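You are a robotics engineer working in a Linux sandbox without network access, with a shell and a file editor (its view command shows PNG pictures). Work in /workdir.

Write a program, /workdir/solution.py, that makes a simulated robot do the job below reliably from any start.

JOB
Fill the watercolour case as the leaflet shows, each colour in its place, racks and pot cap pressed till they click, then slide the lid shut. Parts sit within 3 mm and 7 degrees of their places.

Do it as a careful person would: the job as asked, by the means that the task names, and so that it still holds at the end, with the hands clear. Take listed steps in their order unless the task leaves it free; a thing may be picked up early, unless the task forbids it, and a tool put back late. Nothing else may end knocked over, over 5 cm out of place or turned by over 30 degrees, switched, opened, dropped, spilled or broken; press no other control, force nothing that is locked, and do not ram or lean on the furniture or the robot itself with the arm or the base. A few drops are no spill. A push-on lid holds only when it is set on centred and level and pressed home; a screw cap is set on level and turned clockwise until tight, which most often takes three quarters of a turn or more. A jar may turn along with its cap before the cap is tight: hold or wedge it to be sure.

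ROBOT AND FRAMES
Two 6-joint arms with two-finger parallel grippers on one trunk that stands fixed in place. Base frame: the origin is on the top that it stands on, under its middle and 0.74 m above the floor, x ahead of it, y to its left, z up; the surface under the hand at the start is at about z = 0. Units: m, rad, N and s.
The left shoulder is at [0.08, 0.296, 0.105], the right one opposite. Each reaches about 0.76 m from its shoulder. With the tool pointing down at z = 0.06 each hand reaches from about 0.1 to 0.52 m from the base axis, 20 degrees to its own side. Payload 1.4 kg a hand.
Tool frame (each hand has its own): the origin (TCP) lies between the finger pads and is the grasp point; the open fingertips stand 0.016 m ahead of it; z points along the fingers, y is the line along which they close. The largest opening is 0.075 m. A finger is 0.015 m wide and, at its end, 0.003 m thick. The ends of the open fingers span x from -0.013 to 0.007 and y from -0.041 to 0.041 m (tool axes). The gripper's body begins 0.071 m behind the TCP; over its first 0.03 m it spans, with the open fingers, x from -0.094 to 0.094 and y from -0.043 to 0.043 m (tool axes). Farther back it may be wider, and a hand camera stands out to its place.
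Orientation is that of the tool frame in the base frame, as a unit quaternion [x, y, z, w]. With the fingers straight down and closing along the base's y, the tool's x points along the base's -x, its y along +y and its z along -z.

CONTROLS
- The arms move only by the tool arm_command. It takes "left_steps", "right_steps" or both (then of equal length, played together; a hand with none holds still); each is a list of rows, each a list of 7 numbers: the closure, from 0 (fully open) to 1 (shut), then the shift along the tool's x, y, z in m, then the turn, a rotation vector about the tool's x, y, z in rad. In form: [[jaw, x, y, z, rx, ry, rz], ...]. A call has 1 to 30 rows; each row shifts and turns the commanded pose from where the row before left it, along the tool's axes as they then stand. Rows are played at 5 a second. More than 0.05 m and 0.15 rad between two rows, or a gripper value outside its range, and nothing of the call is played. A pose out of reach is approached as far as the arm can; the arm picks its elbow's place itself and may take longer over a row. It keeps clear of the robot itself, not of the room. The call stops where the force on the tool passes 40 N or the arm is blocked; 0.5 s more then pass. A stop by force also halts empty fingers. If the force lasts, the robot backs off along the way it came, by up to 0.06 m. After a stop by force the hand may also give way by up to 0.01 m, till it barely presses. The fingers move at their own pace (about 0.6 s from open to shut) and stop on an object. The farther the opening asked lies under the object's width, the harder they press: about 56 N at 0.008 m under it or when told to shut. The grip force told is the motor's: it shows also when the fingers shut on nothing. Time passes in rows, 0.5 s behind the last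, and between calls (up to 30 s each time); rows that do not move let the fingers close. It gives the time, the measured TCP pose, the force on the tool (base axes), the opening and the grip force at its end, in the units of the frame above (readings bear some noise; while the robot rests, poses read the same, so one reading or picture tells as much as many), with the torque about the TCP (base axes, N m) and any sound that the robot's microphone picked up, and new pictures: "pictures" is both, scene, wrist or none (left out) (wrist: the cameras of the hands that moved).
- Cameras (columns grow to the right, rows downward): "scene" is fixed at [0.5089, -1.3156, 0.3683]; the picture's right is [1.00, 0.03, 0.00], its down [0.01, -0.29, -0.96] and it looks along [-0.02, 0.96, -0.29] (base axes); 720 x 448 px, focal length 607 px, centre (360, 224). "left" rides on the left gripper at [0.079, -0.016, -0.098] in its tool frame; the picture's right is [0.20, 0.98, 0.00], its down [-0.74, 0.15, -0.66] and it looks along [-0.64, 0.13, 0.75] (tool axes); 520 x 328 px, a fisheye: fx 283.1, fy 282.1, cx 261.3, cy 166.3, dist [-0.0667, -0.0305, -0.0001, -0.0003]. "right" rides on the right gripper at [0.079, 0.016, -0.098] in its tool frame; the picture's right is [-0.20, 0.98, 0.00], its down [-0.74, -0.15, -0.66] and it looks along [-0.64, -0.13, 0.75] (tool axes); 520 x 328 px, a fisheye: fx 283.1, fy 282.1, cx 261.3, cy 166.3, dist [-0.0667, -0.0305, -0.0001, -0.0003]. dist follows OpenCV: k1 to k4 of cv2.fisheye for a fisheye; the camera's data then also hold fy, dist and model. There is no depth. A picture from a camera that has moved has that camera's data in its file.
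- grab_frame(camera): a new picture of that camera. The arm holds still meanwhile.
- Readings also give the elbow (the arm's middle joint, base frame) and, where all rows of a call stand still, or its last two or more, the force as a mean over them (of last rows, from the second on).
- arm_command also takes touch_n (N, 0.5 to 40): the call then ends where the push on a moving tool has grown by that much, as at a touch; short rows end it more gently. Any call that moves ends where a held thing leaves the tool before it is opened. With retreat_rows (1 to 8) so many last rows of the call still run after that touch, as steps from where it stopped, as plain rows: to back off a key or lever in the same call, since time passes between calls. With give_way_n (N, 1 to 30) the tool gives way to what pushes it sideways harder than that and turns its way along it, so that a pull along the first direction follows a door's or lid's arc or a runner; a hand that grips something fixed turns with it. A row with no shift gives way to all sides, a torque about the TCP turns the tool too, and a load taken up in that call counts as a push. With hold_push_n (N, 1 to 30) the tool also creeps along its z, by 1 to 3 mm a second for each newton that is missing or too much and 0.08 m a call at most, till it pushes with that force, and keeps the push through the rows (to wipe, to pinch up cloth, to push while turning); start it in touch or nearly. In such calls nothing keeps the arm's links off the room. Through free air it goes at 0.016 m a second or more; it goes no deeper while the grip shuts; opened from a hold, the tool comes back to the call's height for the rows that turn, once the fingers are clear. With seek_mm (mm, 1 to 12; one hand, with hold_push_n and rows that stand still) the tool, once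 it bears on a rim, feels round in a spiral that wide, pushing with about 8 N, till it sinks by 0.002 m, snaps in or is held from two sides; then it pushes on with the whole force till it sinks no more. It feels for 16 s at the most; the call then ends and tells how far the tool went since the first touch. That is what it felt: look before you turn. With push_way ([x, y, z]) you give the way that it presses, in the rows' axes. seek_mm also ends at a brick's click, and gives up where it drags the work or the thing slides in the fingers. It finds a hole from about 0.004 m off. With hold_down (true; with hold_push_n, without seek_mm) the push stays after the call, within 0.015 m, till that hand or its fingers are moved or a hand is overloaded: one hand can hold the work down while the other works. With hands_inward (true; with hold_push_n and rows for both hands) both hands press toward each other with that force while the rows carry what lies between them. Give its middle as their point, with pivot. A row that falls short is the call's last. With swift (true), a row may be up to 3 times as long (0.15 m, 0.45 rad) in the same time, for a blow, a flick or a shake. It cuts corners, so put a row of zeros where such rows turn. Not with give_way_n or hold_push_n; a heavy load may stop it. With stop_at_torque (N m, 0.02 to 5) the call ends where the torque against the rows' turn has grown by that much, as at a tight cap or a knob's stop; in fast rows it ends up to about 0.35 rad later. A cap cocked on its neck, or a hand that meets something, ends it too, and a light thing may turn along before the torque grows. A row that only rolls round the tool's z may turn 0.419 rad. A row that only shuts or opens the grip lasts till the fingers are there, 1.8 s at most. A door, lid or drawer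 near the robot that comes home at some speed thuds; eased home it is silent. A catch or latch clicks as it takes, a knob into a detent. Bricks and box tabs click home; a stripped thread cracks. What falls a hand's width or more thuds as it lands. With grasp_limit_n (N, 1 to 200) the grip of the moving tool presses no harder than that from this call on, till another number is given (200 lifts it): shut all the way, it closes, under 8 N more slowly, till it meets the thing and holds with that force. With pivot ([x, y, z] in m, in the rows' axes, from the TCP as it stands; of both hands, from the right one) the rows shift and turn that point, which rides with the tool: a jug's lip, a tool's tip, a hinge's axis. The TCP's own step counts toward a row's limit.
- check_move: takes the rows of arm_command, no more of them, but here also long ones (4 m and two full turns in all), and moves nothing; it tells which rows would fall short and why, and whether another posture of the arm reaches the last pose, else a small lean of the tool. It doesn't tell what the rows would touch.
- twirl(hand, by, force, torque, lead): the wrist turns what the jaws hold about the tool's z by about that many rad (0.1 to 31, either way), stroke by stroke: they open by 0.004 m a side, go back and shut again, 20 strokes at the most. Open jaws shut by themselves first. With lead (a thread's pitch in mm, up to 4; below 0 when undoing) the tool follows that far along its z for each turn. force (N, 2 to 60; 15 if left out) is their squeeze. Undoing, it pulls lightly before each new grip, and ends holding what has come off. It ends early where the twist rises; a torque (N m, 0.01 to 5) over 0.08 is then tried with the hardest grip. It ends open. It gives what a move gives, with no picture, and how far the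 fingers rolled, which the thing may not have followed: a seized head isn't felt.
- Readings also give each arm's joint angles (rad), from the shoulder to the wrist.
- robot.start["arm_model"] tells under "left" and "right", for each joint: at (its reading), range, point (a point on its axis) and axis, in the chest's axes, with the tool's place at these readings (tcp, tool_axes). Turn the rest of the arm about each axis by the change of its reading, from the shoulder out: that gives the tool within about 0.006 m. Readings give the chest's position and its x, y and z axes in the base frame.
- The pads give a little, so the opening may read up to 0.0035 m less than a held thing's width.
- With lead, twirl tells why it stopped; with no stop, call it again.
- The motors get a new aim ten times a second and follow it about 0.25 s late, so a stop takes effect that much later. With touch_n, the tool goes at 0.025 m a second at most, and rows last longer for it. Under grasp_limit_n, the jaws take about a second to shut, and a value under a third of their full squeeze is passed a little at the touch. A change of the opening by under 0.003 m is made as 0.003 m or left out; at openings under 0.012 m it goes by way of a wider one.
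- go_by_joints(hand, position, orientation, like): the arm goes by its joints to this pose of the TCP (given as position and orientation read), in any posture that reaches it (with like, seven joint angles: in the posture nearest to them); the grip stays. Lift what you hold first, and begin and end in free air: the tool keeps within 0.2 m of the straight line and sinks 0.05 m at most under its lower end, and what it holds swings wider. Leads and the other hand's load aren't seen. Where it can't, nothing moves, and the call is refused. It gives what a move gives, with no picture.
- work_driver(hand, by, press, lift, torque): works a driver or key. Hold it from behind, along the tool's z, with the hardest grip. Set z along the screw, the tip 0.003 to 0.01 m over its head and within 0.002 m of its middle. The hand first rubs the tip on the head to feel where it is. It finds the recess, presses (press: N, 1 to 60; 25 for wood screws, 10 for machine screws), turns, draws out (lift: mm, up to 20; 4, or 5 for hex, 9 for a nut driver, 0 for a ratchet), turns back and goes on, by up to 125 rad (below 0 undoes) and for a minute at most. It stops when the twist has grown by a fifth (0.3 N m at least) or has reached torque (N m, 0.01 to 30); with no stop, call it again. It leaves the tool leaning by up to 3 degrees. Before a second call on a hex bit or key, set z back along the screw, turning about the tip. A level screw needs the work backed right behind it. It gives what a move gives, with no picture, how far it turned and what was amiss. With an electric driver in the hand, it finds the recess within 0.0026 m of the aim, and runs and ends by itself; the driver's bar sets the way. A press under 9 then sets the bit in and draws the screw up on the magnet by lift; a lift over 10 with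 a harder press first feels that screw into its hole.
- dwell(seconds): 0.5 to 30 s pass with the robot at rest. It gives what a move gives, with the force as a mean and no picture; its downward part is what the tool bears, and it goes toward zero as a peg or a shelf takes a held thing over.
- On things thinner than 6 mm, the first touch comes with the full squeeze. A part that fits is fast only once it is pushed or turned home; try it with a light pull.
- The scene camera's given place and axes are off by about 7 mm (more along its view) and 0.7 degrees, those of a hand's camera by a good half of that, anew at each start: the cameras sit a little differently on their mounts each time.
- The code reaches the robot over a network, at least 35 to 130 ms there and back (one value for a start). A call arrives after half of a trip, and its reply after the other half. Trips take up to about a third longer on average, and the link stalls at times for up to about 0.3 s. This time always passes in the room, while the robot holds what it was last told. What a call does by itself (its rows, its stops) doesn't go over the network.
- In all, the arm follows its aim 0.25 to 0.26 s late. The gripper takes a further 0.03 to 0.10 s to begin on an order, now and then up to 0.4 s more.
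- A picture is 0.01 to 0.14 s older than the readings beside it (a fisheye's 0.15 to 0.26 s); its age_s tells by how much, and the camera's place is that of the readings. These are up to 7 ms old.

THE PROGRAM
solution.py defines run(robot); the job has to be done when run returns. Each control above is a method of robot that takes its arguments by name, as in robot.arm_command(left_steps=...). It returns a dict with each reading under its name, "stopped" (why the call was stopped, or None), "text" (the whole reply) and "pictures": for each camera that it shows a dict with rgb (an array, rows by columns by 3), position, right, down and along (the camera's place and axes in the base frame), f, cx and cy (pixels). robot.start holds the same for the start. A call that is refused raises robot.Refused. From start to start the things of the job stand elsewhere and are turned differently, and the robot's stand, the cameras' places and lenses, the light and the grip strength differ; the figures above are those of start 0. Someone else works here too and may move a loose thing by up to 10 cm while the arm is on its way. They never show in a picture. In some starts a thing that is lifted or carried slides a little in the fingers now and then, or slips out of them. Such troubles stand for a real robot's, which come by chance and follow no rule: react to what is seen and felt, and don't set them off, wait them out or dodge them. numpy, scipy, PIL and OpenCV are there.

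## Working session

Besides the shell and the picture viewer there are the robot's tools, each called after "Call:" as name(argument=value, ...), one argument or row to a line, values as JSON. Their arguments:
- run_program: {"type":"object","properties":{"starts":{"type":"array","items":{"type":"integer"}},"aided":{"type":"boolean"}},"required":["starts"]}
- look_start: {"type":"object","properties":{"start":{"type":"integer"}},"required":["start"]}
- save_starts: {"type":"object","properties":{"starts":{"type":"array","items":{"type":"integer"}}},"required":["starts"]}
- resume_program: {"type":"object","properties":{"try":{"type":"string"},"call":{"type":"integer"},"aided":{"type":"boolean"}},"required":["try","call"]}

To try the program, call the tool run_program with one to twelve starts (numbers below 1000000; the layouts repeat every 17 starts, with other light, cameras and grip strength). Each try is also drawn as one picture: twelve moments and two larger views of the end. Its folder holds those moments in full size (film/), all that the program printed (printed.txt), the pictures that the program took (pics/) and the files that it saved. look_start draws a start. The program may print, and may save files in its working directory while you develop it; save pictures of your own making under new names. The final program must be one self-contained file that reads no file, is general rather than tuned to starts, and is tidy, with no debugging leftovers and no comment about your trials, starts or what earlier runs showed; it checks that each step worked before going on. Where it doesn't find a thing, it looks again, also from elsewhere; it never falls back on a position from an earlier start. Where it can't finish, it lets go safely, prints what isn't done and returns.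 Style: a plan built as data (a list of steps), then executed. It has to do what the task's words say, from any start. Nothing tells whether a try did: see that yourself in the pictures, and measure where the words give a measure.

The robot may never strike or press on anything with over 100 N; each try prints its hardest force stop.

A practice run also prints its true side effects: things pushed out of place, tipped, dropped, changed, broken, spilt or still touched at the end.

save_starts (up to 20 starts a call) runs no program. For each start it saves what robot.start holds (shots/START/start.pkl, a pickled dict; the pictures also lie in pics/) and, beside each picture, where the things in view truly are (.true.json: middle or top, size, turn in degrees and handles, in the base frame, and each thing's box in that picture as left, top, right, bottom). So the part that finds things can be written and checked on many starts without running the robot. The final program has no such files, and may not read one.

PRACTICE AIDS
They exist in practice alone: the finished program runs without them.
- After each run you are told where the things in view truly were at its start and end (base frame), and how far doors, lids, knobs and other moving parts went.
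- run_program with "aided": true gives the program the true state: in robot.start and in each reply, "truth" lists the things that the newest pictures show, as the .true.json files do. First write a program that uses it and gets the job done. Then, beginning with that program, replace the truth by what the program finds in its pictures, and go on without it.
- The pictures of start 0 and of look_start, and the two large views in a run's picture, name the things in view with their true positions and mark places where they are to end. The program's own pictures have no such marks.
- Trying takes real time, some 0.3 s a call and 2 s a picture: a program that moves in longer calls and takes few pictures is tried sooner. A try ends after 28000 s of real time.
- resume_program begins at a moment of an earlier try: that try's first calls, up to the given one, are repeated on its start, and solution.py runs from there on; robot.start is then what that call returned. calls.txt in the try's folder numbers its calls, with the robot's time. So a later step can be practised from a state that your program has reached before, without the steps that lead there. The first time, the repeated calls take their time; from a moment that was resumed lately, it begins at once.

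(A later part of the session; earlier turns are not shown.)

Call:
run_program(
  starts=[274,275,276,277,278,279,280,281,282,283,284,285],
)

```text
start 274: the program ran to its end; ended at 1299 s after 698 calls; force stops 0; side effects: none; picture: runs/095_start274/film.png
truly, at the start (base frame, m): watercolour case middle [0.264, -0.086, 0.026], turned -180.0 degrees; paint pan middle [0.278, 0.137, 0.013], turned 71.0 degrees; paint pan middle [0.41, 0.34, 0.013], turned -19.0 degrees; paint pan middle [0.219, 0.355, 0.013], turned -133.0 degrees; paint pan middle [0.425, 0.141, 0.013], turned 63.0 degrees; paint pan middle [0.193, 0.261, 0.013], turned -104.0 degrees; paint pan middle [0.356, 0.354, 0.013], turned 121.0 degrees; paint pan middle [0.269, 0.277, 0.013], turned 174.0 degrees; paint pan middle [0.476, 0.14, 0.013], turned -114.0 degrees; paint pan middle [0.17, 0.177, 0.01], turned -173.0 degrees; paint pan middle [0.345, 0.133, 0.013], turned 158.0 degrees; mixing well middle [0.253, -0.366, 0.015], turned -131.0 degrees; travel brush middle [0.307, -0.371, 0.018], turned -90.0 degrees; sliding lid middle [0.417, -0.37, 0.025], turned -90.0 degrees; pan rack middle [0.498, 0.283, 0.011], turned -51.0 degrees; pan rack middle [0.385, 0.236, 0.011], turned -91.0 degrees
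truly, at the end (base frame, m): watercolour case middle [0.382, -0.06, 0.026], turned 114.0 degrees; paint pan middle [0.394, -0.153, 0.021], turned -66.0 degrees; paint pan middle [0.384, -0.131, 0.021], turned -67.0 degrees; paint pan middle [0.375, -0.109, 0.021], turned -67.0 degrees; paint pan middle [0.365, -0.087, 0.021], turned 113.0 degrees; paint pan middle [0.356, -0.065, 0.021], turned 113.0 degrees; paint pan middle [0.441, -0.132, 0.021], turned 113.0 degrees; paint pan middle [0.431, -0.11, 0.021], turned 113.0 degrees; paint pan middle [0.422, -0.088, 0.021], turned 113.0 degrees; paint pan middle [0.412, -0.066, 0.021], turned 113.0 degrees; paint pan middle [0.403, -0.044, 0.021], turned 113.0 degrees; mixing well middle [0.383, 0.011, 0.021], turned -15.0 degrees; mixing well middle [0.368, 0.045, 0.021], turned 174.0 degrees; travel brush middle [0.399, -0.097, 0.031], turned 113.0 degrees; sliding lid middle [0.38, -0.057, 0.053], turned -66.0 degrees; pan rack middle [0.422, -0.088, 0.015], turned -67.0 degrees
The case is filled and shut.

start 275: the program ran to its end; ended at 1711 s after 910 calls; force stops 0; side effects: none; picture: runs/095_start275/film.png
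truly, at the start (base frame, m): watercolour case middle [0.377, -0.387, 0.026], turned 80.0 degrees; paint pan middle [0.122, -0.066, 0.013], turned -157.0 degrees; paint pan middle [0.231, 0.055, 0.013], turned 62.0 degrees; paint pan middle [0.156, -0.324, 0.007], turned -60.0 degrees; paint pan middle [0.357, 0.009, 0.011], turned 31.0 degrees; paint pan middle [0.023, -0.109, 0.011], turned -95.0 degrees; paint pan middle [0.34, -0.156, 0.013], turned 108.0 degrees; paint pan middle [0.156, -0.245, 0.012], turned 139.0 degrees; paint pan middle [0.111, -0.003, 0.007], turned -48.0 degrees; paint pan middle [0.192, -0.273, 0.013], turned 91.0 degrees; paint pan middle [0.385, -0.114, 0.013], turned -3.0 degrees; mixing well middle [0.575, -0.668, 0.009], turned -138.0 degrees; mixing well middle [0.558, -0.551, 0.015], turned -45.0 degrees; rinsing pot middle [0.466, -0.706, 0.012], turned 101.0 degrees; travel brush middle [0.629, -0.543, 0.018], turned -45.0 degrees; sliding lid middle [0.773, -0.526, 0.023], turned -52.0 degrees
truly, at the end (base frame, m): watercolour case middle [0.433, -0.679, 0.026], turned 134.0 degrees; paint pan middle [0.478, -0.761, 0.021], turned -46.0 degrees; paint pan middle [0.461, -0.745, 0.021], turned -46.0 degrees; paint pan middle [0.444, -0.727, 0.021], turned -46.0 degrees; paint pan middle [0.427, -0.71, 0.021], turned -46.0 degrees; paint pan middle [0.41, -0.692, 0.021], turned 134.0 degrees; paint pan middle [0.515, -0.725, 0.021], turned 134.0 degrees; paint pan middle [0.498, -0.708, 0.021], turned 134.0 degrees; paint pan middle [0.481, -0.691, 0.021], turned 133.0 degrees; paint pan middle [0.465, -0.673, 0.021], turned -46.0 degrees; paint pan middle [0.449, -0.656, 0.021], turned -46.0 degrees; mixing well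 middle [0.384, -0.584, 0.021], turned 174.0 degrees; mixing well middle [0.411, -0.612, 0.021], turned 114.0 degrees; rinsing pot middle [0.356, -0.638, 0.024], turned -160.0 degrees; travel brush middle [0.462, -0.708, 0.031], turned 134.0 degrees; sliding lid middle [0.431, -0.676, 0.053], turned -46.0 degrees
green pan: the pan is not where it was
lid: the right arm was held up: stopped in row 7 (right hand): the held thing left the tool; the commanded pose is now the measured one
The case is filled and shut.

start 276: the program ran to its end; ended at 1699 s after 919 calls; force stops 0; side effects: none; picture: runs/095_start276/film.png
truly, at the start (base frame, m): watercolour case middle [0.37, -0.366, 0.026], turned -62.0 degrees; paint pan middle [0.113, -0.042, 0.013], turned -13.0 degrees; paint pan middle [0.268, 0.104, 0.012], turned 152.0 degrees; paint pan middle [0.049, -0.103, 0.013], turned -104.0 degrees; paint pan middle [0.18, 0.004, 0.013], turned 41.0 degrees; paint pan middle [0.176, -0.262, 0.011], turned -175.0 degrees; paint pan middle [0.224, 0.066, 0.013], turned -121.0 degrees; paint pan middle [0.107, -0.115, 0.013], turned -57.0 degrees; paint pan middle [0.199, -0.103, 0.013], turned 35.0 degrees; paint pan middle [0.146, -0.071, 0.013], turned -72.0 degrees; paint pan middle [0.235, -0.134, 0.013], turned -174.0 degrees; mixing well middle [0.54, -0.551, 0.015], turned 135.0 degrees; mixing well middle [0.608, -0.612, 0.015], turned 54.0 degrees; rinsing pot middle [0.51, -0.763, 0.012], turned 55.0 degrees; travel brush middle [0.638, -0.549, 0.018], turned -44.0 degrees; sliding lid middle [0.715, -0.47, 0.025], turned -44.0 degrees
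truly, at the end (base frame, m): watercolour case middle [0.437, -0.675, 0.026], turned 138.0 degrees; paint pan middle [0.488, -0.754, 0.021], turned 138.0 degrees; paint pan middle [0.469, -0.737, 0.021], turned -42.0 degrees; paint pan middle [0.451, -0.721, 0.021], turned 138.0 degrees; paint pan middle [0.433, -0.706, 0.021], turned 138.0 degrees; paint pan middle [0.415, -0.69, 0.021], turned -42.0 degrees; paint pan middle [0.522, -0.714, 0.021], turned -41.0 degrees; paint pan middle [0.504, -0.698, 0.021], turned -41.0 degrees; paint pan middle [0.486, -0.682, 0.021], turned 139.0 degrees; paint pan middle [0.468, -0.667, 0.021], turned -41.0 degrees; paint pan middle [0.449, -0.651, 0.021], turned -41.0 degrees; mixing well middle [0.409, -0.609, 0.021], turned -9.0 degrees; mixing well middle [0.38, -0.584, 0.021], turned -140.0 degrees; rinsing pot middle [0.356, -0.64, 0.024], turned -48.0 degrees; travel brush middle [0.466, -0.7, 0.031], turned 139.0 degrees; sliding lid middle [0.434, -0.673, 0.053], turned -42.0 degrees
pot cap: the pot cap is not to be seen in its seat
The case is filled and shut.

start 277: the program ran to its end; ended at 1508 s after 832 calls; force stops 0; side effects: none; picture: runs/095_start277/film.png
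truly, at the start (base frame, m): watercolour case middle [0.364, -0.369, 0.026], turned 24.0 degrees; paint pan middle [0.146, -0.105, 0.013], turned 72.0 degrees; paint pan middle [0.327, -0.131, 0.013], turned -11.0 degrees; paint pan middle [0.204, -0.167, 0.013], turned -70.0 degrees; paint pan middle [0.134, -0.03, 0.013], turned -45.0 degrees; paint pan middle [0.148, -0.224, 0.012], turned 137.0 degrees; paint pan middle [0.284, -0.054, 0.013], turned 167.0 degrees; paint pan middle [0.1, -0.176, 0.012], turned 138.0 degrees; paint pan middle [0.17, -0.067, 0.013], turned -45.0 degrees; paint pan middle [0.147, -0.334, 0.007], turned 7.0 degrees; paint pan middle [0.398, -0.053, 0.013], turned -90.0 degrees; mixing well middle [0.504, -0.503, 0.015], turned -45.0 degrees; mixing well middle [0.66, -0.642, 0.015], turned 73.0 degrees; rinsing pot middle [0.538, -0.623, 0.016], turned 24.0 degrees; travel brush middle [0.621, -0.54, 0.018], turned -45.0 degrees; sliding lid middle [0.698, -0.462, 0.025], turned -45.0 degrees
truly, at the end (base frame, m): watercolour case middle [0.442, -0.682, 0.026], turned 134.0 degrees; paint pan middle [0.485, -0.765, 0.021], turned 134.0 degrees; paint pan middle [0.469, -0.748, 0.021], turned 134.0 degrees; paint pan middle [0.452, -0.73, 0.021], turned -46.0 degrees; paint pan middle [0.435, -0.713, 0.021], turned 134.0 degrees; paint pan middle [0.419, -0.695, 0.021], turned -46.0 degrees; paint pan middle [0.523, -0.729, 0.021], turned -46.0 degrees; paint pan middle [0.506, -0.711, 0.021], turned -46.0 degrees; paint pan middle [0.49, -0.694, 0.021], turned -46.0 degrees; paint pan middle [0.473, -0.676, 0.021], turned 134.0 degrees; paint pan middle [0.456, -0.66, 0.021], turned -46.0 degrees; mixing well middle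 [0.419, -0.615, 0.021], turned -75.0 degrees; mixing well middle [0.392, -0.588, 0.021], turned 147.0 degrees; rinsing pot middle [0.364, -0.641, 0.024], turned 84.0 degrees; travel brush middle [0.471, -0.711, 0.031], turned 134.0 degrees; sliding lid middle [0.44, -0.679, 0.053], turned -46.0 degrees
outer well: the right arm was held up: stopped in row 9 (right hand): the held thing left the tool; the commanded pose is now the measured one
The case is filled and shut.

start 278: the program ran to its end; ended at 5185 s after 3028 calls; force stops 0; side effects: none; picture: runs/095_start278/film.png
truly, at the start (base frame, m): watercolour case middle [0.45, -0.28, 0.026], turned -175.0 degrees; paint pan middle [0.131, -0.342, 0.007], turned -170.0 degrees; paint pan middle [0.197, 0.037, 0.013], turned -148.0 degrees; paint pan middle [0.269, -0.216, 0.013], turned -97.0 degrees; paint pan middle [0.124, -0.006, 0.013], turned -175.0 degrees; paint pan middle [0.028, -0.093, 0.012], turned -78.0 degrees; paint pan middle [0.414, -0.049, 0.013], turned -2.0 degrees; paint pan middle [0.187, -0.115, 0.013], turned -118.0 degrees; paint pan middle [0.374, 0.011, 0.007], turned -142.0 degrees; paint pan middle [0.121, -0.135, 0.013], turned 62.0 degrees; paint pan middle [0.302, -0.144, 0.013], turned 115.0 degrees; mixing well middle [0.408, -0.587, 0.009], turned 26.0 degrees; mixing well middle [0.591, -0.576, 0.015], turned -85.0 degrees; rinsing pot middle [0.523, -0.612, 0.016], turned 175.0 degrees; travel brush middle [0.621, -0.54, 0.018], turned -45.0 degrees; sliding lid middle [0.698, -0.462, 0.025], turned -45.0 degrees
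truly, at the end (base frame, m): watercolour case middle [0.454, -0.273, 0.026], turned -139.0 degrees; paint pan middle [0.52, -0.248, 0.023], turned -140.0 degrees; paint pan middle [0.504, -0.194, 0.021], turned 41.0 degrees; paint pan middle [0.486, -0.21, 0.021], turned -139.0 degrees; paint pan middle [0.468, -0.226, 0.021], turned -139.0 degrees; paint pan middle [0.432, -0.258, 0.021], turned 41.0 degrees; mixing well middle [0.386, -0.293, 0.021], turned -93.0 degrees; mixing well middle [0.357, -0.317, 0.021], turned -28.0 degrees; travel brush middle [0.484, -0.246, 0.031], turned -138.0 degrees; sliding lid middle [0.451, -0.276, 0.053], turned 41.0 degrees; pan rack middle [0.468, -0.226, 0.015], turned -139.0 degrees; pan rack middle [0.502, -0.264, 0.017], turned -140.0 degrees; pot cap middle [0.41, -0.349, 0.035], turned 87.0 degrees
yellow pan: the yellow pan would not go in
yellow pan: the yellow pan would not go in
yellow pan: the yellow pan would not go in
orange pan: the orange pan would not go in
red pan: the red pan would not go in
red pan: the red pan would not go in
pink pan: the pink pan is not to be seen in its seat
pink pan: the pan is not where it was
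pink pan: the pan is not pink
check the warm row: the pink pan has been knocked out of its cell
pink pan: the pan was not gripped
pink pan: the pan is not where it was
pink pan: the pan was not gripped
pink pan: the pan was not gripped
pink pan: the pan is not where it was
teal pan: the teal pan is not to be seen in its seat
teal pan: the pan was not gripped
black pan: the black pan would not go in
check the cool row: the teal pan has been knocked out of its cell
pot cap: the cap is not where it was
pot cap: the cap is not where it was
pot cap: the cap is not where it was
pot cap: the cap is not where it was
pot cap: the cap is not where it was
pot cap: the cap is not where it was
pot cap: the cap is not where it was
pot cap: the cap is not where it was
The case is filled and shut.

start 279: the program ran to its end; ended at 2367 s after 1248 calls; force stops 0; side effects: none; picture: runs/095_start279/film.png
truly, at the start (base frame, m): watercolour case middle [0.316, -0.227, 0.026], turned -113.0 degrees; paint pan middle [0.232, 0.203, 0.013], turned -27.0 degrees; paint pan middle [0.286, -0.01, 0.013], turned 93.0 degrees; paint pan middle [0.469, 0.126, 0.011], turned -54.0 degrees; paint pan middle [0.168, 0.176, 0.013], turned 179.0 degrees; paint pan middle [0.407, 0.177, 0.013], turned 117.0 degrees; paint pan middle [0.161, 0.135, 0.013], turned -96.0 degrees; paint pan middle [0.292, 0.145, 0.013], turned 29.0 degrees; paint pan middle [0.093, 0.0, 0.007], turned 17.0 degrees; paint pan middle [0.348, -0.036, 0.013], turned 176.0 degrees; mixing well middle [0.04, -0.422, 0.009], turned -58.0 degrees; mixing well middle [0.204, -0.523, 0.015], turned 150.0 degrees; rinsing pot middle [0.206, -0.592, 0.018], turned -12.0 degrees; travel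 brush middle [0.257, -0.521, 0.018], turned -90.0 degrees; sliding lid middle [0.409, -0.597, 0.025], turned 114.0 degrees; pan rack middle [0.415, 0.08, 0.011], turned -90.0 degrees
truly, at the end (base frame, m): watercolour case middle [0.274, -0.216, 0.026], turned 110.0 degrees; paint pan middle [0.281, -0.31, 0.021], turned 111.0 degrees; paint pan middle [0.272, -0.287, 0.021], turned -69.0 degrees; paint pan middle [0.263, -0.265, 0.021], turned 111.0 degrees; paint pan middle [0.255, -0.242, 0.021], turned 111.0 degrees; paint pan middle [0.246, -0.219, 0.021], turned 111.0 degrees; paint pan middle [0.329, -0.292, 0.021], turned -70.0 degrees; paint pan middle [0.321, -0.269, 0.021], turned 111.0 degrees; paint pan middle [0.313, -0.247, 0.021], turned -70.0 degrees; paint pan middle [0.304, -0.224, 0.021], turned -70.0 degrees; paint pan middle [0.296, -0.201, 0.021], turned 110.0 degrees; mixing well middle [0.266, -0.11, 0.021], turned -103.0 degrees; mixing well middle [0.279, -0.146, 0.021], turned 75.0 degrees; rinsing pot middle [0.218, -0.148, 0.024], turned -113.0 degrees; travel brush middle [0.288, -0.255, 0.031], turned 110.0 degrees; sliding lid middle [0.272, -0.213, 0.053], turned 110.0 degrees
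yellow pan: the pan is not where it was
outer well: the right arm fell short
outer well: the right arm was held up: stopped in row 11 (right hand): the held thing left the tool; the commanded pose is now the measured one
brush: the brush would not line up with its forks
The case is filled and shut.

start 280: the program ran to its end; ended at 2190 s after 1165 calls; force stops 0; side effects: none; picture: runs/095_start280/film.png
truly, at the start (base frame, m): watercolour case middle [0.341, 0.202, 0.026], turned 165.0 degrees; paint pan middle [0.298, 0.562, 0.013], turned 44.0 degrees; paint pan middle [0.521, 0.568, 0.007], turned 28.0 degrees; paint pan middle [0.231, 0.463, 0.013], turned 75.0 degrees; paint pan middle [0.363, 0.639, 0.011], turned -58.0 degrees; paint pan middle [0.221, 0.671, 0.007], turned -108.0 degrees; paint pan middle [0.336, 0.45, 0.013], turned -53.0 degrees; paint pan middle [0.074, 0.55, 0.007], turned -89.0 degrees; paint pan middle [0.382, 0.398, 0.013], turned -12.0 degrees; paint pan middle [0.132, 0.563, 0.007], turned -124.0 degrees; paint pan middle [0.479, 0.595, 0.013], turned 70.0 degrees; mixing well middle [0.091, -0.041, 0.009], turned -148.0 degrees; mixing well middle [0.161, -0.082, 0.009], turned -87.0 degrees; rinsing pot middle [0.247, -0.164, 0.018], turned -155.0 degrees; travel brush middle [0.307, -0.071, 0.018], turned -90.0 degrees; sliding lid middle [0.417, -0.07, 0.025], turned -90.0 degrees
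truly, at the end (base frame, m): watercolour case middle [0.214, 0.234, 0.026], turned -99.0 degrees; paint pan middle [0.254, 0.319, 0.021], turned 81.0 degrees; paint pan middle [0.25, 0.295, 0.021], turned 81.0 degrees; paint pan middle [0.247, 0.272, 0.021], turned 81.0 degrees; paint pan middle [0.243, 0.248, 0.021], turned 81.0 degrees; paint pan middle [0.238, 0.224, 0.021], turned -99.0 degrees; paint pan middle [0.203, 0.327, 0.021], turned 81.0 degrees; paint pan middle [0.199, 0.304, 0.021], turned -99.0 degrees; paint pan middle [0.195, 0.28, 0.021], turned 81.0 degrees; paint pan middle [0.191, 0.256, 0.021], turned -99.0 degrees; paint pan middle [0.187, 0.233, 0.021], turned 81.0 degrees; mixing well middle [0.168, 0.137, 0.021], turned 6.0 degrees; mixing well middle [0.173, 0.175, 0.021], turned -3.0 degrees; rinsing pot middle [0.228, 0.147, 0.024], turned -8.0 degrees; travel brush middle [0.221, 0.275, 0.031], turned -99.0 degrees; sliding lid middle [0.212, 0.231, 0.053], turned -99.0 degrees
warm rack: the rack is not where it was
warm rack: the warm rack would not go in
yellow pan: the yellow pan is out of reach
The case is filled and shut.

start 281: the program ran to its end; ended at 1349 s after 723 calls; force stops 0; side effects: none; picture: runs/095_start281/film.png
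truly, at the start (base frame, m): watercolour case middle [0.352, 0.247, 0.026], turned 31.0 degrees; paint pan middle [0.197, 0.564, 0.012], turned -104.0 degrees; paint pan middle [0.349, 0.553, 0.013], turned 13.0 degrees; paint pan middle [0.203, 0.408, 0.013], turned 91.0 degrees; paint pan middle [0.376, 0.617, 0.013], turned -70.0 degrees; paint pan middle [0.272, 0.468, 0.013], turned -49.0 degrees; paint pan middle [0.204, 0.655, 0.013], turned -19.0 degrees; paint pan middle [0.453, 0.657, 0.013], turned -177.0 degrees; paint pan middle [0.132, 0.432, 0.007], turned -85.0 degrees; paint pan middle [0.407, 0.492, 0.013], turned -74.0 degrees; mixing well middle [0.254, -0.013, 0.015], turned 78.0 degrees; mixing well middle [0.117, -0.051, 0.009], turned 151.0 degrees; rinsing pot middle [0.131, -0.177, 0.012], turned 52.0 degrees; travel brush middle [0.307, -0.071, 0.018], turned -90.0 degrees; sliding lid middle [0.433, -0.031, 0.025], turned 89.0 degrees; pan rack middle [0.496, 0.541, 0.011], turned -127.0 degrees
truly, at the end (base frame, m): watercolour case middle [0.279, 0.195, 0.026], turned -107.0 degrees; paint pan middle [0.331, 0.273, 0.021], turned 73.0 degrees; paint pan middle [0.324, 0.25, 0.021], turned -107.0 degrees; paint pan middle [0.316, 0.227, 0.021], turned -107.0 degrees; paint pan middle [0.309, 0.205, 0.021], turned 73.0 degrees; paint pan middle [0.302, 0.182, 0.021], turned -107.0 degrees; paint pan middle [0.281, 0.288, 0.021], turned 73.0 degrees; paint pan middle [0.274, 0.265, 0.021], turned -107.0 degrees; paint pan middle [0.266, 0.242, 0.021], turned 73.0 degrees; paint pan middle [0.259, 0.219, 0.021], turned 73.0 degrees; paint pan middle [0.252, 0.196, 0.021], turned 73.0 degrees; mixing well middle [0.231, 0.142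, 0.021], turned 28.0 degrees; mixing well middle [0.22, 0.106, 0.021], turned 139.0 degrees; rinsing pot middle [0.281, 0.107, 0.024], turned 50.0 degrees; travel brush middle [0.291, 0.232, 0.031], turned -107.0 degrees; sliding lid middle [0.277, 0.192, 0.053], turned 73.0 degrees
The case is filled and shut.

start 282: the program ran to its end; ended at 1874 s after 1035 calls; force stops 0; side effects: none; picture: runs/095_start282/film.png
truly, at the start (base frame, m): watercolour case middle [0.374, -0.371, 0.026], turned 59.0 degrees; paint pan middle [0.121, -0.162, 0.013], turned -10.0 degrees; paint pan middle [0.382, -0.049, 0.013], turned 47.0 degrees; paint pan middle [0.105, -0.076, 0.013], turned 2.0 degrees; paint pan middle [0.338, -0.013, 0.013], turned -78.0 degrees; paint pan middle [0.204, -0.104, 0.013], turned 56.0 degrees; paint pan middle [0.139, -0.224, 0.011], turned -62.0 degrees; paint pan middle [0.159, -0.019, 0.013], turned -50.0 degrees; paint pan middle [0.125, -0.348, 0.007], turned 108.0 degrees; paint pan middle [0.281, -0.177, 0.013], turned -45.0 degrees; mixing well middle [0.51, -0.483, 0.015], turned -118.0 degrees; mixing well middle [0.554, -0.593, 0.015], turned -63.0 degrees; rinsing pot middle [0.601, -0.754, 0.012], turned -72.0 degrees; travel brush middle [0.609, -0.521, 0.018], turned -46.0 degrees; sliding lid middle [0.778, -0.49, 0.023], turned 102.0 degrees; pan rack middle [0.241, 0.087, 0.011], turned -22.0 degrees
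truly, at the end (base frame, m): watercolour case middle [0.436, -0.686, 0.026], turned 134.0 degrees; paint pan middle [0.481, -0.769, 0.021], turned 135.0 degrees; paint pan middle [0.464, -0.752, 0.021], turned 135.0 degrees; paint pan middle [0.447, -0.734, 0.021], turned 135.0 degrees; paint pan middle [0.43, -0.718, 0.021], turned -45.0 degrees; paint pan middle [0.413, -0.7, 0.021], turned 135.0 degrees; paint pan middle [0.518, -0.732, 0.021], turned 135.0 degrees; paint pan middle [0.501, -0.715, 0.021], turned -45.0 degrees; paint pan middle [0.484, -0.698, 0.021], turned 135.0 degrees; paint pan middle [0.467, -0.681, 0.021], turned 135.0 degrees; paint pan middle [0.451, -0.664, 0.021], turned 135.0 degrees; mixing well middle [0.413, -0.619, 0.021], turned -156.0 degrees; mixing well middle [0.387, -0.592, 0.021], turned 99.0 degrees; rinsing pot middle [0.359, -0.646, 0.024], turned 60.0 degrees; travel brush middle [0.465, -0.716, 0.031], turned 134.0 degrees; sliding lid middle [0.433, -0.684, 0.053], turned -46.0 degrees
green pan: the pan is not where it was
brown pan: the pan is not where it was
black pan: the pan is not where it was
pot cap: the cap is not where it was
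The case is filled and shut.

start 283: the program ran to its end; ended at 1441 s after 769 calls; force stops 0; side effects: none; picture: runs/095_start283/film.png
truly, at the start (base frame, m): watercolour case middle [0.297, 0.238, 0.026], turned -159.0 degrees; paint pan middle [0.238, 0.6, 0.013], turned 21.0 degrees; paint pan middle [0.341, 0.647, 0.013], turned 125.0 degrees; paint pan middle [0.286, 0.443, 0.013], turned 32.0 degrees; paint pan middle [0.401, 0.656, 0.013], turned -132.0 degrees; paint pan middle [0.208, 0.653, 0.013], turned 57.0 degrees; paint pan middle [0.411, 0.429, 0.013], turned 127.0 degrees; paint pan middle [0.186, 0.43, 0.01], turned 179.0 degrees; paint pan middle [0.492, 0.426, 0.013], turned -130.0 degrees; paint pan middle [0.291, 0.63, 0.013], turned 2.0 degrees; paint pan middle [0.347, 0.438, 0.013], turned -116.0 degrees; mixing well middle [0.06, -0.094, 0.009], turned -170.0 degrees; mixing well middle [0.249, -0.214, 0.012], turned -23.0 degrees; rinsing pot middle [0.306, -0.185, 0.018], turned -1.0 degrees; travel brush middle [0.307, -0.071, 0.018], turned -90.0 degrees; sliding lid middle [0.417, -0.079, 0.025], turned 93.0 degrees
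truly, at the end (base frame, m): watercolour case middle [0.247, 0.209, 0.026], turned -106.0 degrees; paint pan middle [0.297, 0.289, 0.021], turned 75.0 degrees; paint pan middle [0.29, 0.265, 0.021], turned 75.0 degrees; paint pan middle [0.284, 0.242, 0.021], turned 75.0 degrees; paint pan middle [0.277, 0.219, 0.021], turned -106.0 degrees; paint pan middle [0.271, 0.196, 0.021], turned 75.0 degrees; paint pan middle [0.247, 0.303, 0.021], turned -106.0 degrees; paint pan middle [0.24, 0.279, 0.021], turned -106.0 degrees; paint pan middle [0.234, 0.256, 0.021], turned -106.0 degrees; paint pan middle [0.227, 0.233, 0.021], turned 74.0 degrees; paint pan middle [0.221, 0.21, 0.021], turned -106.0 degrees; mixing well middle [0.201, 0.155, 0.021], turned 44.0 degrees; mixing well middle [0.19, 0.118, 0.021], turned 140.0 degrees; travel brush middle [0.258, 0.248, 0.031], turned -106.0 degrees; sliding lid middle [0.245, 0.206, 0.053], turned 74.0 degrees; pan rack middle [0.233, 0.256, 0.015], turned 74.0 degrees
pot: the right arm was held up: stopped in row 4 (right hand): the held thing left the tool; the commanded pose is now the measured one
The case is filled and shut.

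start 284: the program ran to its end; ended at 1825 s after 986 calls; force stops 0; side effects: none; picture: runs/095_start284/film.png
truly, at the start (base frame, m): watercolour case middle [0.333, -0.402, 0.026], turned 131.0 degrees; paint pan middle [0.382, 0.007, 0.01], turned -100.0 degrees; paint pan middle [0.134, -0.262, 0.007], turned -52.0 degrees; paint pan middle [0.252, -0.066, 0.013], turned -24.0 degrees; paint pan middle [0.144, -0.183, 0.013], turned -29.0 degrees; paint pan middle [0.325, -0.051, 0.013], turned 118.0 degrees; paint pan middle [0.106, -0.137, 0.013], turned -161.0 degrees; paint pan middle [0.219, 0.014, 0.013], turned -7.0 degrees; paint pan middle [0.117, -0.03, 0.013], turned -113.0 degrees; paint pan middle [0.281, -0.177, 0.013], turned -45.0 degrees; mixing well middle [0.482, -0.511, 0.015], turned 104.0 degrees; mixing well middle [0.549, -0.582, 0.015], turned 134.0 degrees; rinsing pot middle [0.627, -0.711, 0.016], turned -155.0 degrees; travel brush middle [0.621, -0.54, 0.018], turned -45.0 degrees; sliding lid middle [0.714, -0.455, 0.025], turned -35.0 degrees; pan rack middle [0.258, 0.053, 0.011], turned 141.0 degrees
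truly, at the end (base frame, m): watercolour case middle [0.437, -0.693, 0.026], turned 133.0 degrees; paint pan middle [0.48, -0.776, 0.021], turned -47.0 degrees; paint pan middle [0.463, -0.759, 0.021], turned 133.0 degrees; paint pan middle [0.446, -0.741, 0.021], turned -47.0 degrees; paint pan middle [0.43, -0.724, 0.021], turned -47.0 degrees; paint pan middle [0.414, -0.706, 0.021], turned -47.0 degrees; paint pan middle [0.517, -0.74, 0.021], turned -47.0 degrees; paint pan middle [0.501, -0.723, 0.021], turned 133.0 degrees; paint pan middle [0.485, -0.705, 0.021], turned -47.0 degrees; paint pan middle [0.468, -0.688, 0.021], turned 133.0 degrees; paint pan middle [0.452, -0.67, 0.021], turned -47.0 degrees; mixing well middle [0.415, -0.625, 0.021], turned -170.0 degrees; mixing well middle [0.39, -0.597, 0.021], turned 117.0 degrees; rinsing pot middle [0.36, -0.651, 0.024], turned -32.0 degrees; travel brush middle [0.466, -0.722, 0.031], turned 133.0 degrees; sliding lid middle [0.435, -0.69, 0.053], turned -47.0 degrees
orange pan: the orange pan would not go in
The case is filled and shut.

start 285: the program ran to its end; ended at 4103 s after 2657 calls; force stops 0; side effects: none; picture: runs/095_start285/film.png
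truly, at the start (base frame, m): watercolour case middle [0.206, 0.1, 0.026], turned -155.0 degrees; paint pan middle [0.243, 0.46, 0.013], turned 23.0 degrees; paint pan middle [0.385, 0.415, 0.013], turned -30.0 degrees; paint pan middle [0.125, 0.418, 0.007], turned 81.0 degrees; paint pan middle [0.446, 0.555, 0.013], turned 92.0 degrees; paint pan middle [0.214, 0.525, 0.013], turned 110.0 degrees; paint pan middle [0.48, 0.281, 0.01], turned -87.0 degrees; paint pan middle [0.29, 0.327, 0.013], turned -131.0 degrees; paint pan middle [0.409, 0.334, 0.013], turned 169.0 degrees; paint pan middle [0.264, 0.53, 0.013], turned 117.0 degrees; mixing well middle [0.099, -0.06, 0.009], turned 167.0 degrees; mixing well middle [0.207, -0.115, 0.015], turned -117.0 degrees; rinsing pot middle [0.284, -0.314, 0.015], turned 120.0 degrees; travel brush middle [0.307, -0.171, 0.018], turned -90.0 degrees; sliding lid middle [0.456, -0.224, 0.024], turned 93.0 degrees; pan rack middle [0.503, 0.42, 0.011], turned -119.0 degrees
truly, at the end (base frame, m): watercolour case middle [0.359, 0.139, 0.026], turned -128.0 degrees; paint pan middle [0.434, 0.194, 0.021], turned 51.0 degrees; paint pan middle [0.42, 0.175, 0.021], turned 52.0 degrees; paint pan middle [0.405, 0.156, 0.021], turned 51.0 degrees; paint pan middle [0.39, 0.138, 0.021], turned 52.0 degrees; paint pan middle [0.375, 0.119, 0.021], turned 51.0 degrees; paint pan middle [0.394, 0.226, 0.021], turned 52.0 degrees; paint pan middle [0.379, 0.207, 0.021], turned -128.0 degrees; paint pan middle [0.364, 0.189, 0.021], turned -128.0 degrees; paint pan middle [0.349, 0.17, 0.021], turned 52.0 degrees; paint pan middle [0.334, 0.15, 0.021], turned 52.0 degrees; mixing well middle [0.296, 0.107, 0.021], turned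 -96.0 degrees; mixing well middle [0.272, 0.078, 0.021], turned -113.0 degrees; rinsing pot middle [0.329, 0.057, 0.024], turned -70.0 degrees; travel brush middle [0.384, 0.172, 0.031], turned -128.0 degrees; sliding lid middle [0.356, 0.137, 0.053], turned 52.0 degrees
blue pan: the pan is not where it was
brush: the brush is not to be seen in its seat
brush: the case is not where it was
brush: the brush was not found
brush: the brush was not found
brush: the brush was not found
brush: the brush was not found
brush: the brush was not found
brush: the brush was not found
brush: the brush is not where it was
brush: the brush was not found
The case is filled and shut.
```

```bash
cd /workdir && cmp solution.py bak/21_final.py && cmp solution.py runs/095_start285/solution.py && echo "solution.py is the file that ran batch 095"; cat > t198.py <<'E'
import numpy as np
# case (x, y, yaw), lid (x, y, z), brush (x, y, z, yaw), pans, wells, pot: copied from the run's truth
R={276:((.437,-.675,138),(.434,-.673,.053),(.466,-.7,.031,139),[(.488,-.754),(.469,-.737),(.451,-.721),(.433,-.706),(.415,-.69),(.522,-.714),(.504,-.698),(.486,-.682),(.468,-.667),(.449,-.651)]),
277:((.442,-.682,134),(.44,-.679,.053),(.471,-.711,.031,134),[(.485,-.765),(.469,-.748),(.452,-.73),(.435,-.713),(.419,-.695),(.523,-.729),(.506,-.711),(.49,-.694),(.473,-.676),(.456,-.66)]),
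279:((.274,-.216,110),(.272,-.213,.053),(.288,-.255,.031,110),[(.281,-.31),(.272,-.287),(.263,-.265),(.255,-.242),(.246,-.219),(.329,-.292),(.321,-.269),(.313,-.247),(.304,-.224),(.296,-.201)]),
280:((.214,.234,-99),(.212,.231,.053),(.221,.275,.031,-99),[(.254,.319),(.25,.295),(.247,.272),(.243,.248),(.238,.224),(.203,.327),(.199,.304),(.195,.28),(.191,.256),(.187,.233)]),
281:((.279,.195,-107),(.277,.192,.053),(.291,.232,.031,-107),[(.331,.273),(.324,.25),(.316,.227),(.309,.205),(.302,.182),(.281,.288),(.274,.265),(.266,.242),(.259,.219),(.252,.196)]),
282:((.436,-.686,134),(.433,-.684,.053),(.465,-.716,.031,134),[(.481,-.769),(.464,-.752),(.447,-.734),(.43,-.718),(.413,-.7),(.518,-.732),(.501,-.715),(.484,-.698),(.467,-.681),(.451,-.664)]),
283:((.247,.209,-106),(.245,.206,.053),(.258,.248,.031,-106),[(.297,.289),(.29,.265),(.284,.242),(.277,.219),(.271,.196),(.247,.303),(.24,.279),(.234,.256),(.227,.233),(.221,.21)]),
284:((.437,-.693,133),(.435,-.69,.053),(.466,-.722,.031,133),[(.48,-.776),(.463,-.759),(.446,-.741),(.43,-.724),(.414,-.706),(.517,-.74),(.501,-.723),(.485,-.705),(.468,-.688),(.452,-.67)]),
285:((.359,.139,-128),(.356,.137,.053),(.384,.172,.031,-128),[(.434,.194),(.42,.175),(.405,.156),(.39,.138),(.375,.119),(.394,.226),(.379,.207),(.364,.189),(.349,.17),(.334,.15)])}
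seats=np.array([(-41.7+24*(k%5-2),26 if k<5 else -26) for k in range(10)])
for s,(c,l,b,p) in R.items():
    a=np.radians(c[2]); M=np.array([[np.cos(a),np.sin(a)],[-np.sin(a),np.cos(a)]]); f=lambda q:1000*(np.array(q)[...,:2]-c[:2])@M.T
    print(s,'lid',f(l).round(1),'brush off',(f(b)-(-41.3,0)).round(1),'turn',b[3]-c[2],'worst pan off %.1f mm'%np.linalg.norm(f(p)-seats,axis=1).max())
E
python3 t198.py; grep -n "^LID\b\|^LID,\|INNER_LENGTH" src/b_vision.py | head -3; python3 sh.py 095_start278 60 420 7 0.5 4
```

```text
solution.py is the file that ran batch 095
276 lid [3.6 0.5] brush off [ 3.  -0.8] turn 1 worst pan off 1.9 mm
277 lid [ 3.5 -0.6] brush off [ 0.3 -0.7] turn 0 worst pan off 0.7 mm
279 lid [3.5 0.9] brush off [-0.1  0.2] turn 0 worst pan off 1.4 mm
280 lid [ 3.3 -1.5] brush off [-0.3  0.5] turn 0 worst pan off 1.2 mm
281 lid [ 3.5 -1. ] brush off [2.4 0.7] turn 0 worst pan off 1.0 mm
282 lid [3.5 0.8] brush off [-0.4 -0. ] turn 0 worst pan off 1.5 mm
283 lid [ 3.4 -1.1] brush off [ 0.8 -0.2] turn 0 worst pan off 1.0 mm
284 lid [ 3.6 -0.6] brush off [ 0.3 -1.4] turn 0 worst pan off 0.9 mm
285 lid [ 3.4 -1.1] brush off [-0.1 -0.6] turn 0 worst pan off 1.1 mm
155:INNER_LENGTH, INNER_WIDTH, SILL, FLOOR, DECK, DECK_EDGE = 120, 65, 41.6, 13, 18.4, 44
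161:              ((-CASE_LENGTH, -CASE_WIDTH, 0), (-INNER_LENGTH, CASE_WIDTH, CASE_HEIGHT)),
162:              ((INNER_LENGTH, -CASE_WIDTH, 0), (CASE_LENGTH, CASE_WIDTH, SILL)),
[61, 75, 101, 124, 146, 171, 194, 215, 231, 246, 260, 273, 285, 303, 325, 340, 352, 365, 377, 390, 402, 415]
```

View /workdir/runs/095_start278/film.png

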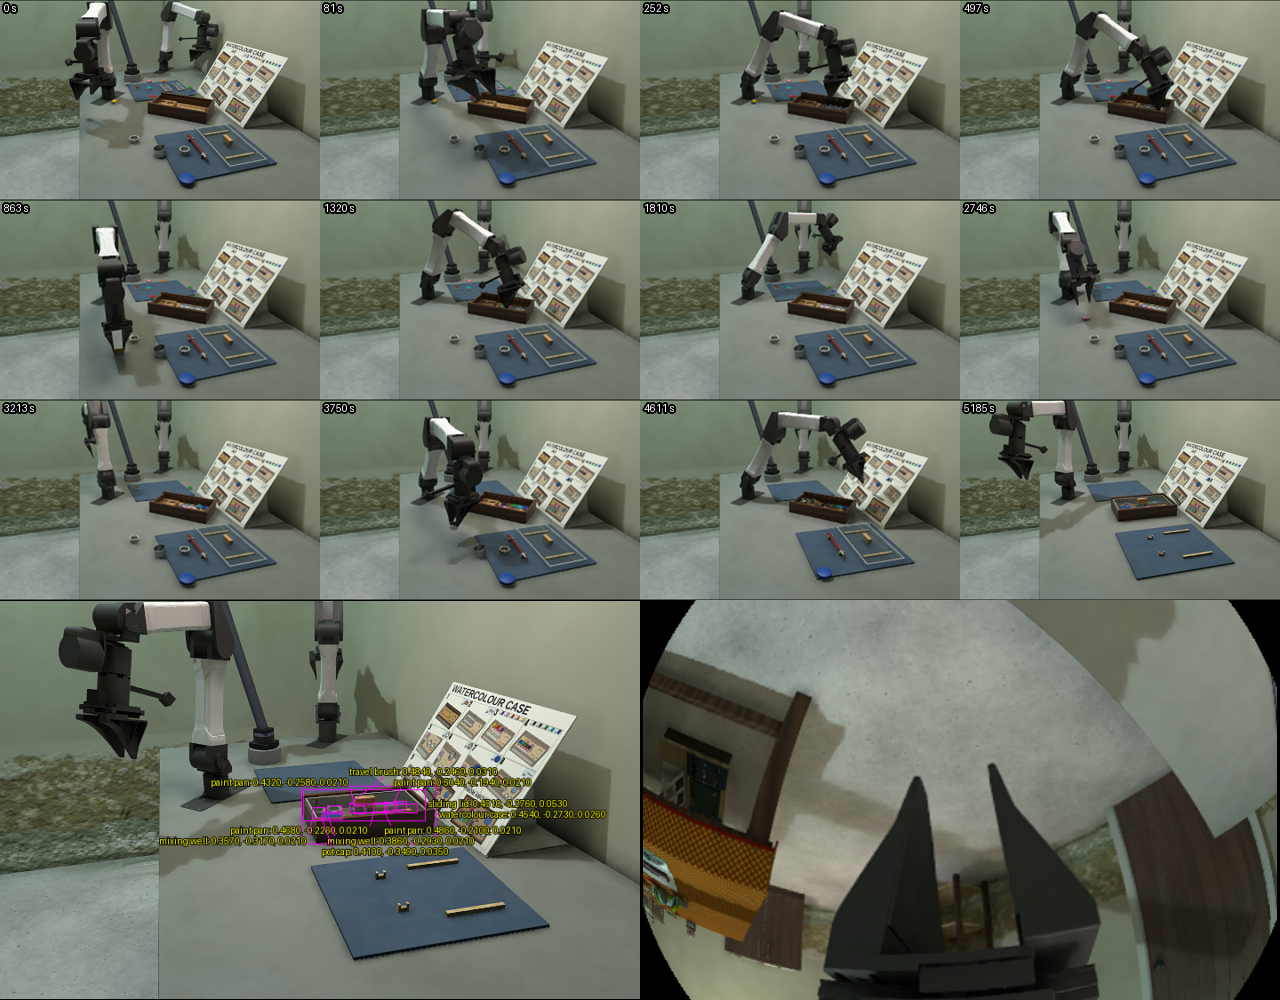

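```bash
cd /workdir && cmp solution.py bak/21_final.py && echo same && wc -l solution.py && ls && cat sh.py && ls -d tries/095* 2>/dev/null | head -20
```

```text
same
3340 solution.py
R.pkl
bak
base.py
build.sh
cal.pkl
cal0.pkl
cal1.pkl
cal10.pkl
cal11.pkl
cal12.pkl
cal13.pkl
cal14.pkl
cal15.pkl
cal16.pkl
cal2.pkl
cal3.pkl
cal4.pkl
cal5.pkl
cal6.pkl
cal7.pkl
cal8.pkl
cal9.pkl
caps.pkl
chk2.pkl
chk3.pkl
cr.py
dbg.py
dbg2.py
dev.py
dl.py
e.py
e1.py
e2.py
e3.py
e4.py
e5.py
ed.py
ev.sh
ex6.py
fake.py
final.py
final_solution.py
fr.pkl
fr0.pkl
fr17.pkl
fr34.pkl
held.pkl
holds.pkl
lib.py
lst.py
mp.py
nn.sh
nt.sh
o1
o1.txt
o2
o2.txt
old
p1.py
p2.py
p3.py
pics
pv.py
room0.pkl
room1.pkl
room10.pkl
room11.pkl
room12.pkl
room13.pkl
room14.pkl
room15.pkl
room16.pkl
room2.pkl
room3.pkl
room4.pkl
room5.pkl
room6.pkl
room7.pkl
room8.pkl
room9.pkl
rp.py
rs.sh
runs
sh.py
shots
sits.pkl
solution.py
src
start0
survey.pkl
t10.py
t100.py
t101.py
t102.py
t103.py
t104.py
t105.py
t106.py
t107.py
t108.py
t109.py
t110.py
t111.py
t112.py
t113.py
t114.py
t115.py
t116.py
t117.py
t118.py
t119.py
t120.py
t121.py
t122.py
t123.py
t124.py
t125.py
t126.py
t127.py
t128.py
t130.py
t131.py
t132.py
t133.py
t134.py
t135.py
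t136.py
t137.py
t138.py
t140.py
t141.py
t142.py
t143.py
t144.py
t145.py
t146.py
t147.py
t148.py
t149.py
t15.py
t150.py
t151.py
t152.py
t153.py
t154.py
t155.py
t156.py
t157.py
t158.py
t159.py
t160.py
t161.py
t162.py
t163.py
t164.py
t165.py
t166.py
t167.py
t168.py
t169.py
t18.py
t180.py
t181.py
t182.py
t183.py
t184.py
t185.py
t186.py
t187.py
t188.py
t189.py
t19.py
t190.py
t191.py
t192.py
t193.py
t194.py
t195.py
t196.py
t197.py
t198.py
t20.py
t21.py
t22.py
t23.py
t24.py
t25.py
t26.py
t27.py
t28.py
t29.py
t30.py
t31.py
t32.py
t33.py
t34.py
t35.py
t36.py
t37.py
t38.py
t39.py
t40.py
t41.py
t42.py
t43.py
t44.py
t45.py
t46.py
t47.py
t48.py
t49.py
t50.py
t51.py
t52.py
t53.py
t54.py
t55.py
t56.py
t60.py
t61.py
t62.py
t63.py
t64.py
t65.py
t66.py
t67.py
t68.py
t69.py
t7.py
t70.py
t71.py
t72.py
t73.py
t74.py
t75.py
t76.py
t77.py
t78.py
t79.py
t80.py
t81.py
t82.py
t83.py
t84.py
t85.py
t86.py
t87.py
t88.py
t89.py
t90.py
t91.py
t92.py
t93.py
t94.py
t95.py
t96.py
tones.pkl
tr.sh
vw.py
x1.py
x10.py
x11.py
x12.py
x13.py
x14.py
x15.py
x16.py
x17.py
x18.py
x19.py
x2.py
x20.py
x21.py
x22.py
x22.t
x23.py
x24.py
x3.py
x30.py
x4.py
x5.py
x6.py
x7.py
x8.py
x9.py
# sh.py RUN from to [cols] [scale] [every]: contact sheet of a run's own pictures
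import sys,glob,os,cv2,numpy as np
r,a,b=sys.argv[1],int(sys.argv[2]),int(sys.argv[3]); c=int(sys.argv[4]) if len(sys.argv)>4 else 4; s=float(sys.argv[5]) if len(sys.argv)>5 else .7; ev=int(sys.argv[6]) if len(sys.argv)>6 else 1
d=sorted(glob.glob('/workdir/runs/%s*'%r))[0]
ps=sorted((int(os.path.basename(p).split('_')[0]),p) for p in glob.glob(d+'/pics/*.png') if 'scene' not in p)
ps=[(n,p) for n,p in ps if a<=n<=b][::ev]; ims=[]
for n,p in ps:
    im=cv2.resize((255*(cv2.imread(p)/255.)**.8).astype(np.uint8),None,fx=s,fy=s,interpolation=cv2.INTER_AREA if s<1 else cv2.INTER_CUBIC); cv2.putText(im,str(n),(4,16),0,.55,(0,255,255),2); ims.append(im)
ims+=[0*ims[0]]*(-len(ims)%c)
cv2.imwrite('/workdir/pics/a.png',np.vstack([np.hstack(ims[k:k+c]) for k in range(0,len(ims),c)])); print([n for n,_ in ps])
```

```bash
cd /workdir && ls -d runs/095* && for s in 276 277 279 280 281 282 283 284 285; do d=$(ls -d runs/095_start$s*); echo "== $s $(ls $d/pics/*.png | wc -l)"; ls $d | tr '\n' ' '; echo; done; cat runs/095_start276*/printed.txt | head -60; tail -30 runs/095_start276*/calls.txt
```

```text
runs/095_start274
runs/095_start275
runs/095_start276
runs/095_start277
runs/095_start278
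runs/095_start279
runs/095_start280
runs/095_start281
runs/095_start282
runs/095_start283
runs/095_start284
runs/095_start285
== 276 221
calls.txt film film.png pics printed.txt solution.py 
== 277 197
calls.txt film film.png pics printed.txt solution.py 
== 279 288
calls.txt film film.png pics printed.txt solution.py 
== 280 308
calls.txt film film.png pics printed.txt solution.py 
== 281 163
calls.txt film film.png pics printed.txt solution.py 
== 282 249
calls.txt film film.png pics printed.txt solution.py 
== 283 179
calls.txt film film.png pics printed.txt solution.py 
== 284 227
calls.txt film film.png pics printed.txt solution.py 
== 285 777
calls.txt film film.png pics printed.txt solution.py 
pot cap: the pot cap is not to be seen in its seat
The case is filled and shut.
890 1659.9 s go_by_joints
891 1662.6 s arm_command
892 1662.8 s grab_frame
893 1663.6 s go_by_joints
894 1665.5 s arm_command
895 1665.6 s grab_frame
896 1666.5 s go_by_joints
897 1668.6 s arm_command
898 1668.8 s grab_frame
899 1669.6 s go_by_joints
900 1671.5 s arm_command
901 1671.6 s grab_frame
902 1672.5 s go_by_joints
903 1675.8 s arm_command
904 1675.9 s grab_frame
905 1676.8 s go_by_joints
906 1683.5 s arm_command
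907 1684.3 s arm_command
908 1684.5 s grab_frame
909 1685.3 s go_by_joints
910 1687.4 s arm_command
911 1687.5 s grab_frame
912 1688.4 s go_by_joints
913 1690.5 s arm_command
914 1690.6 s grab_frame
915 1691.5 s go_by_joints
916 1693.3 s arm_command
917 1693.5 s grab_frame
918 1694.5 s go_by_joints
919 1699.4 s arm_command
```

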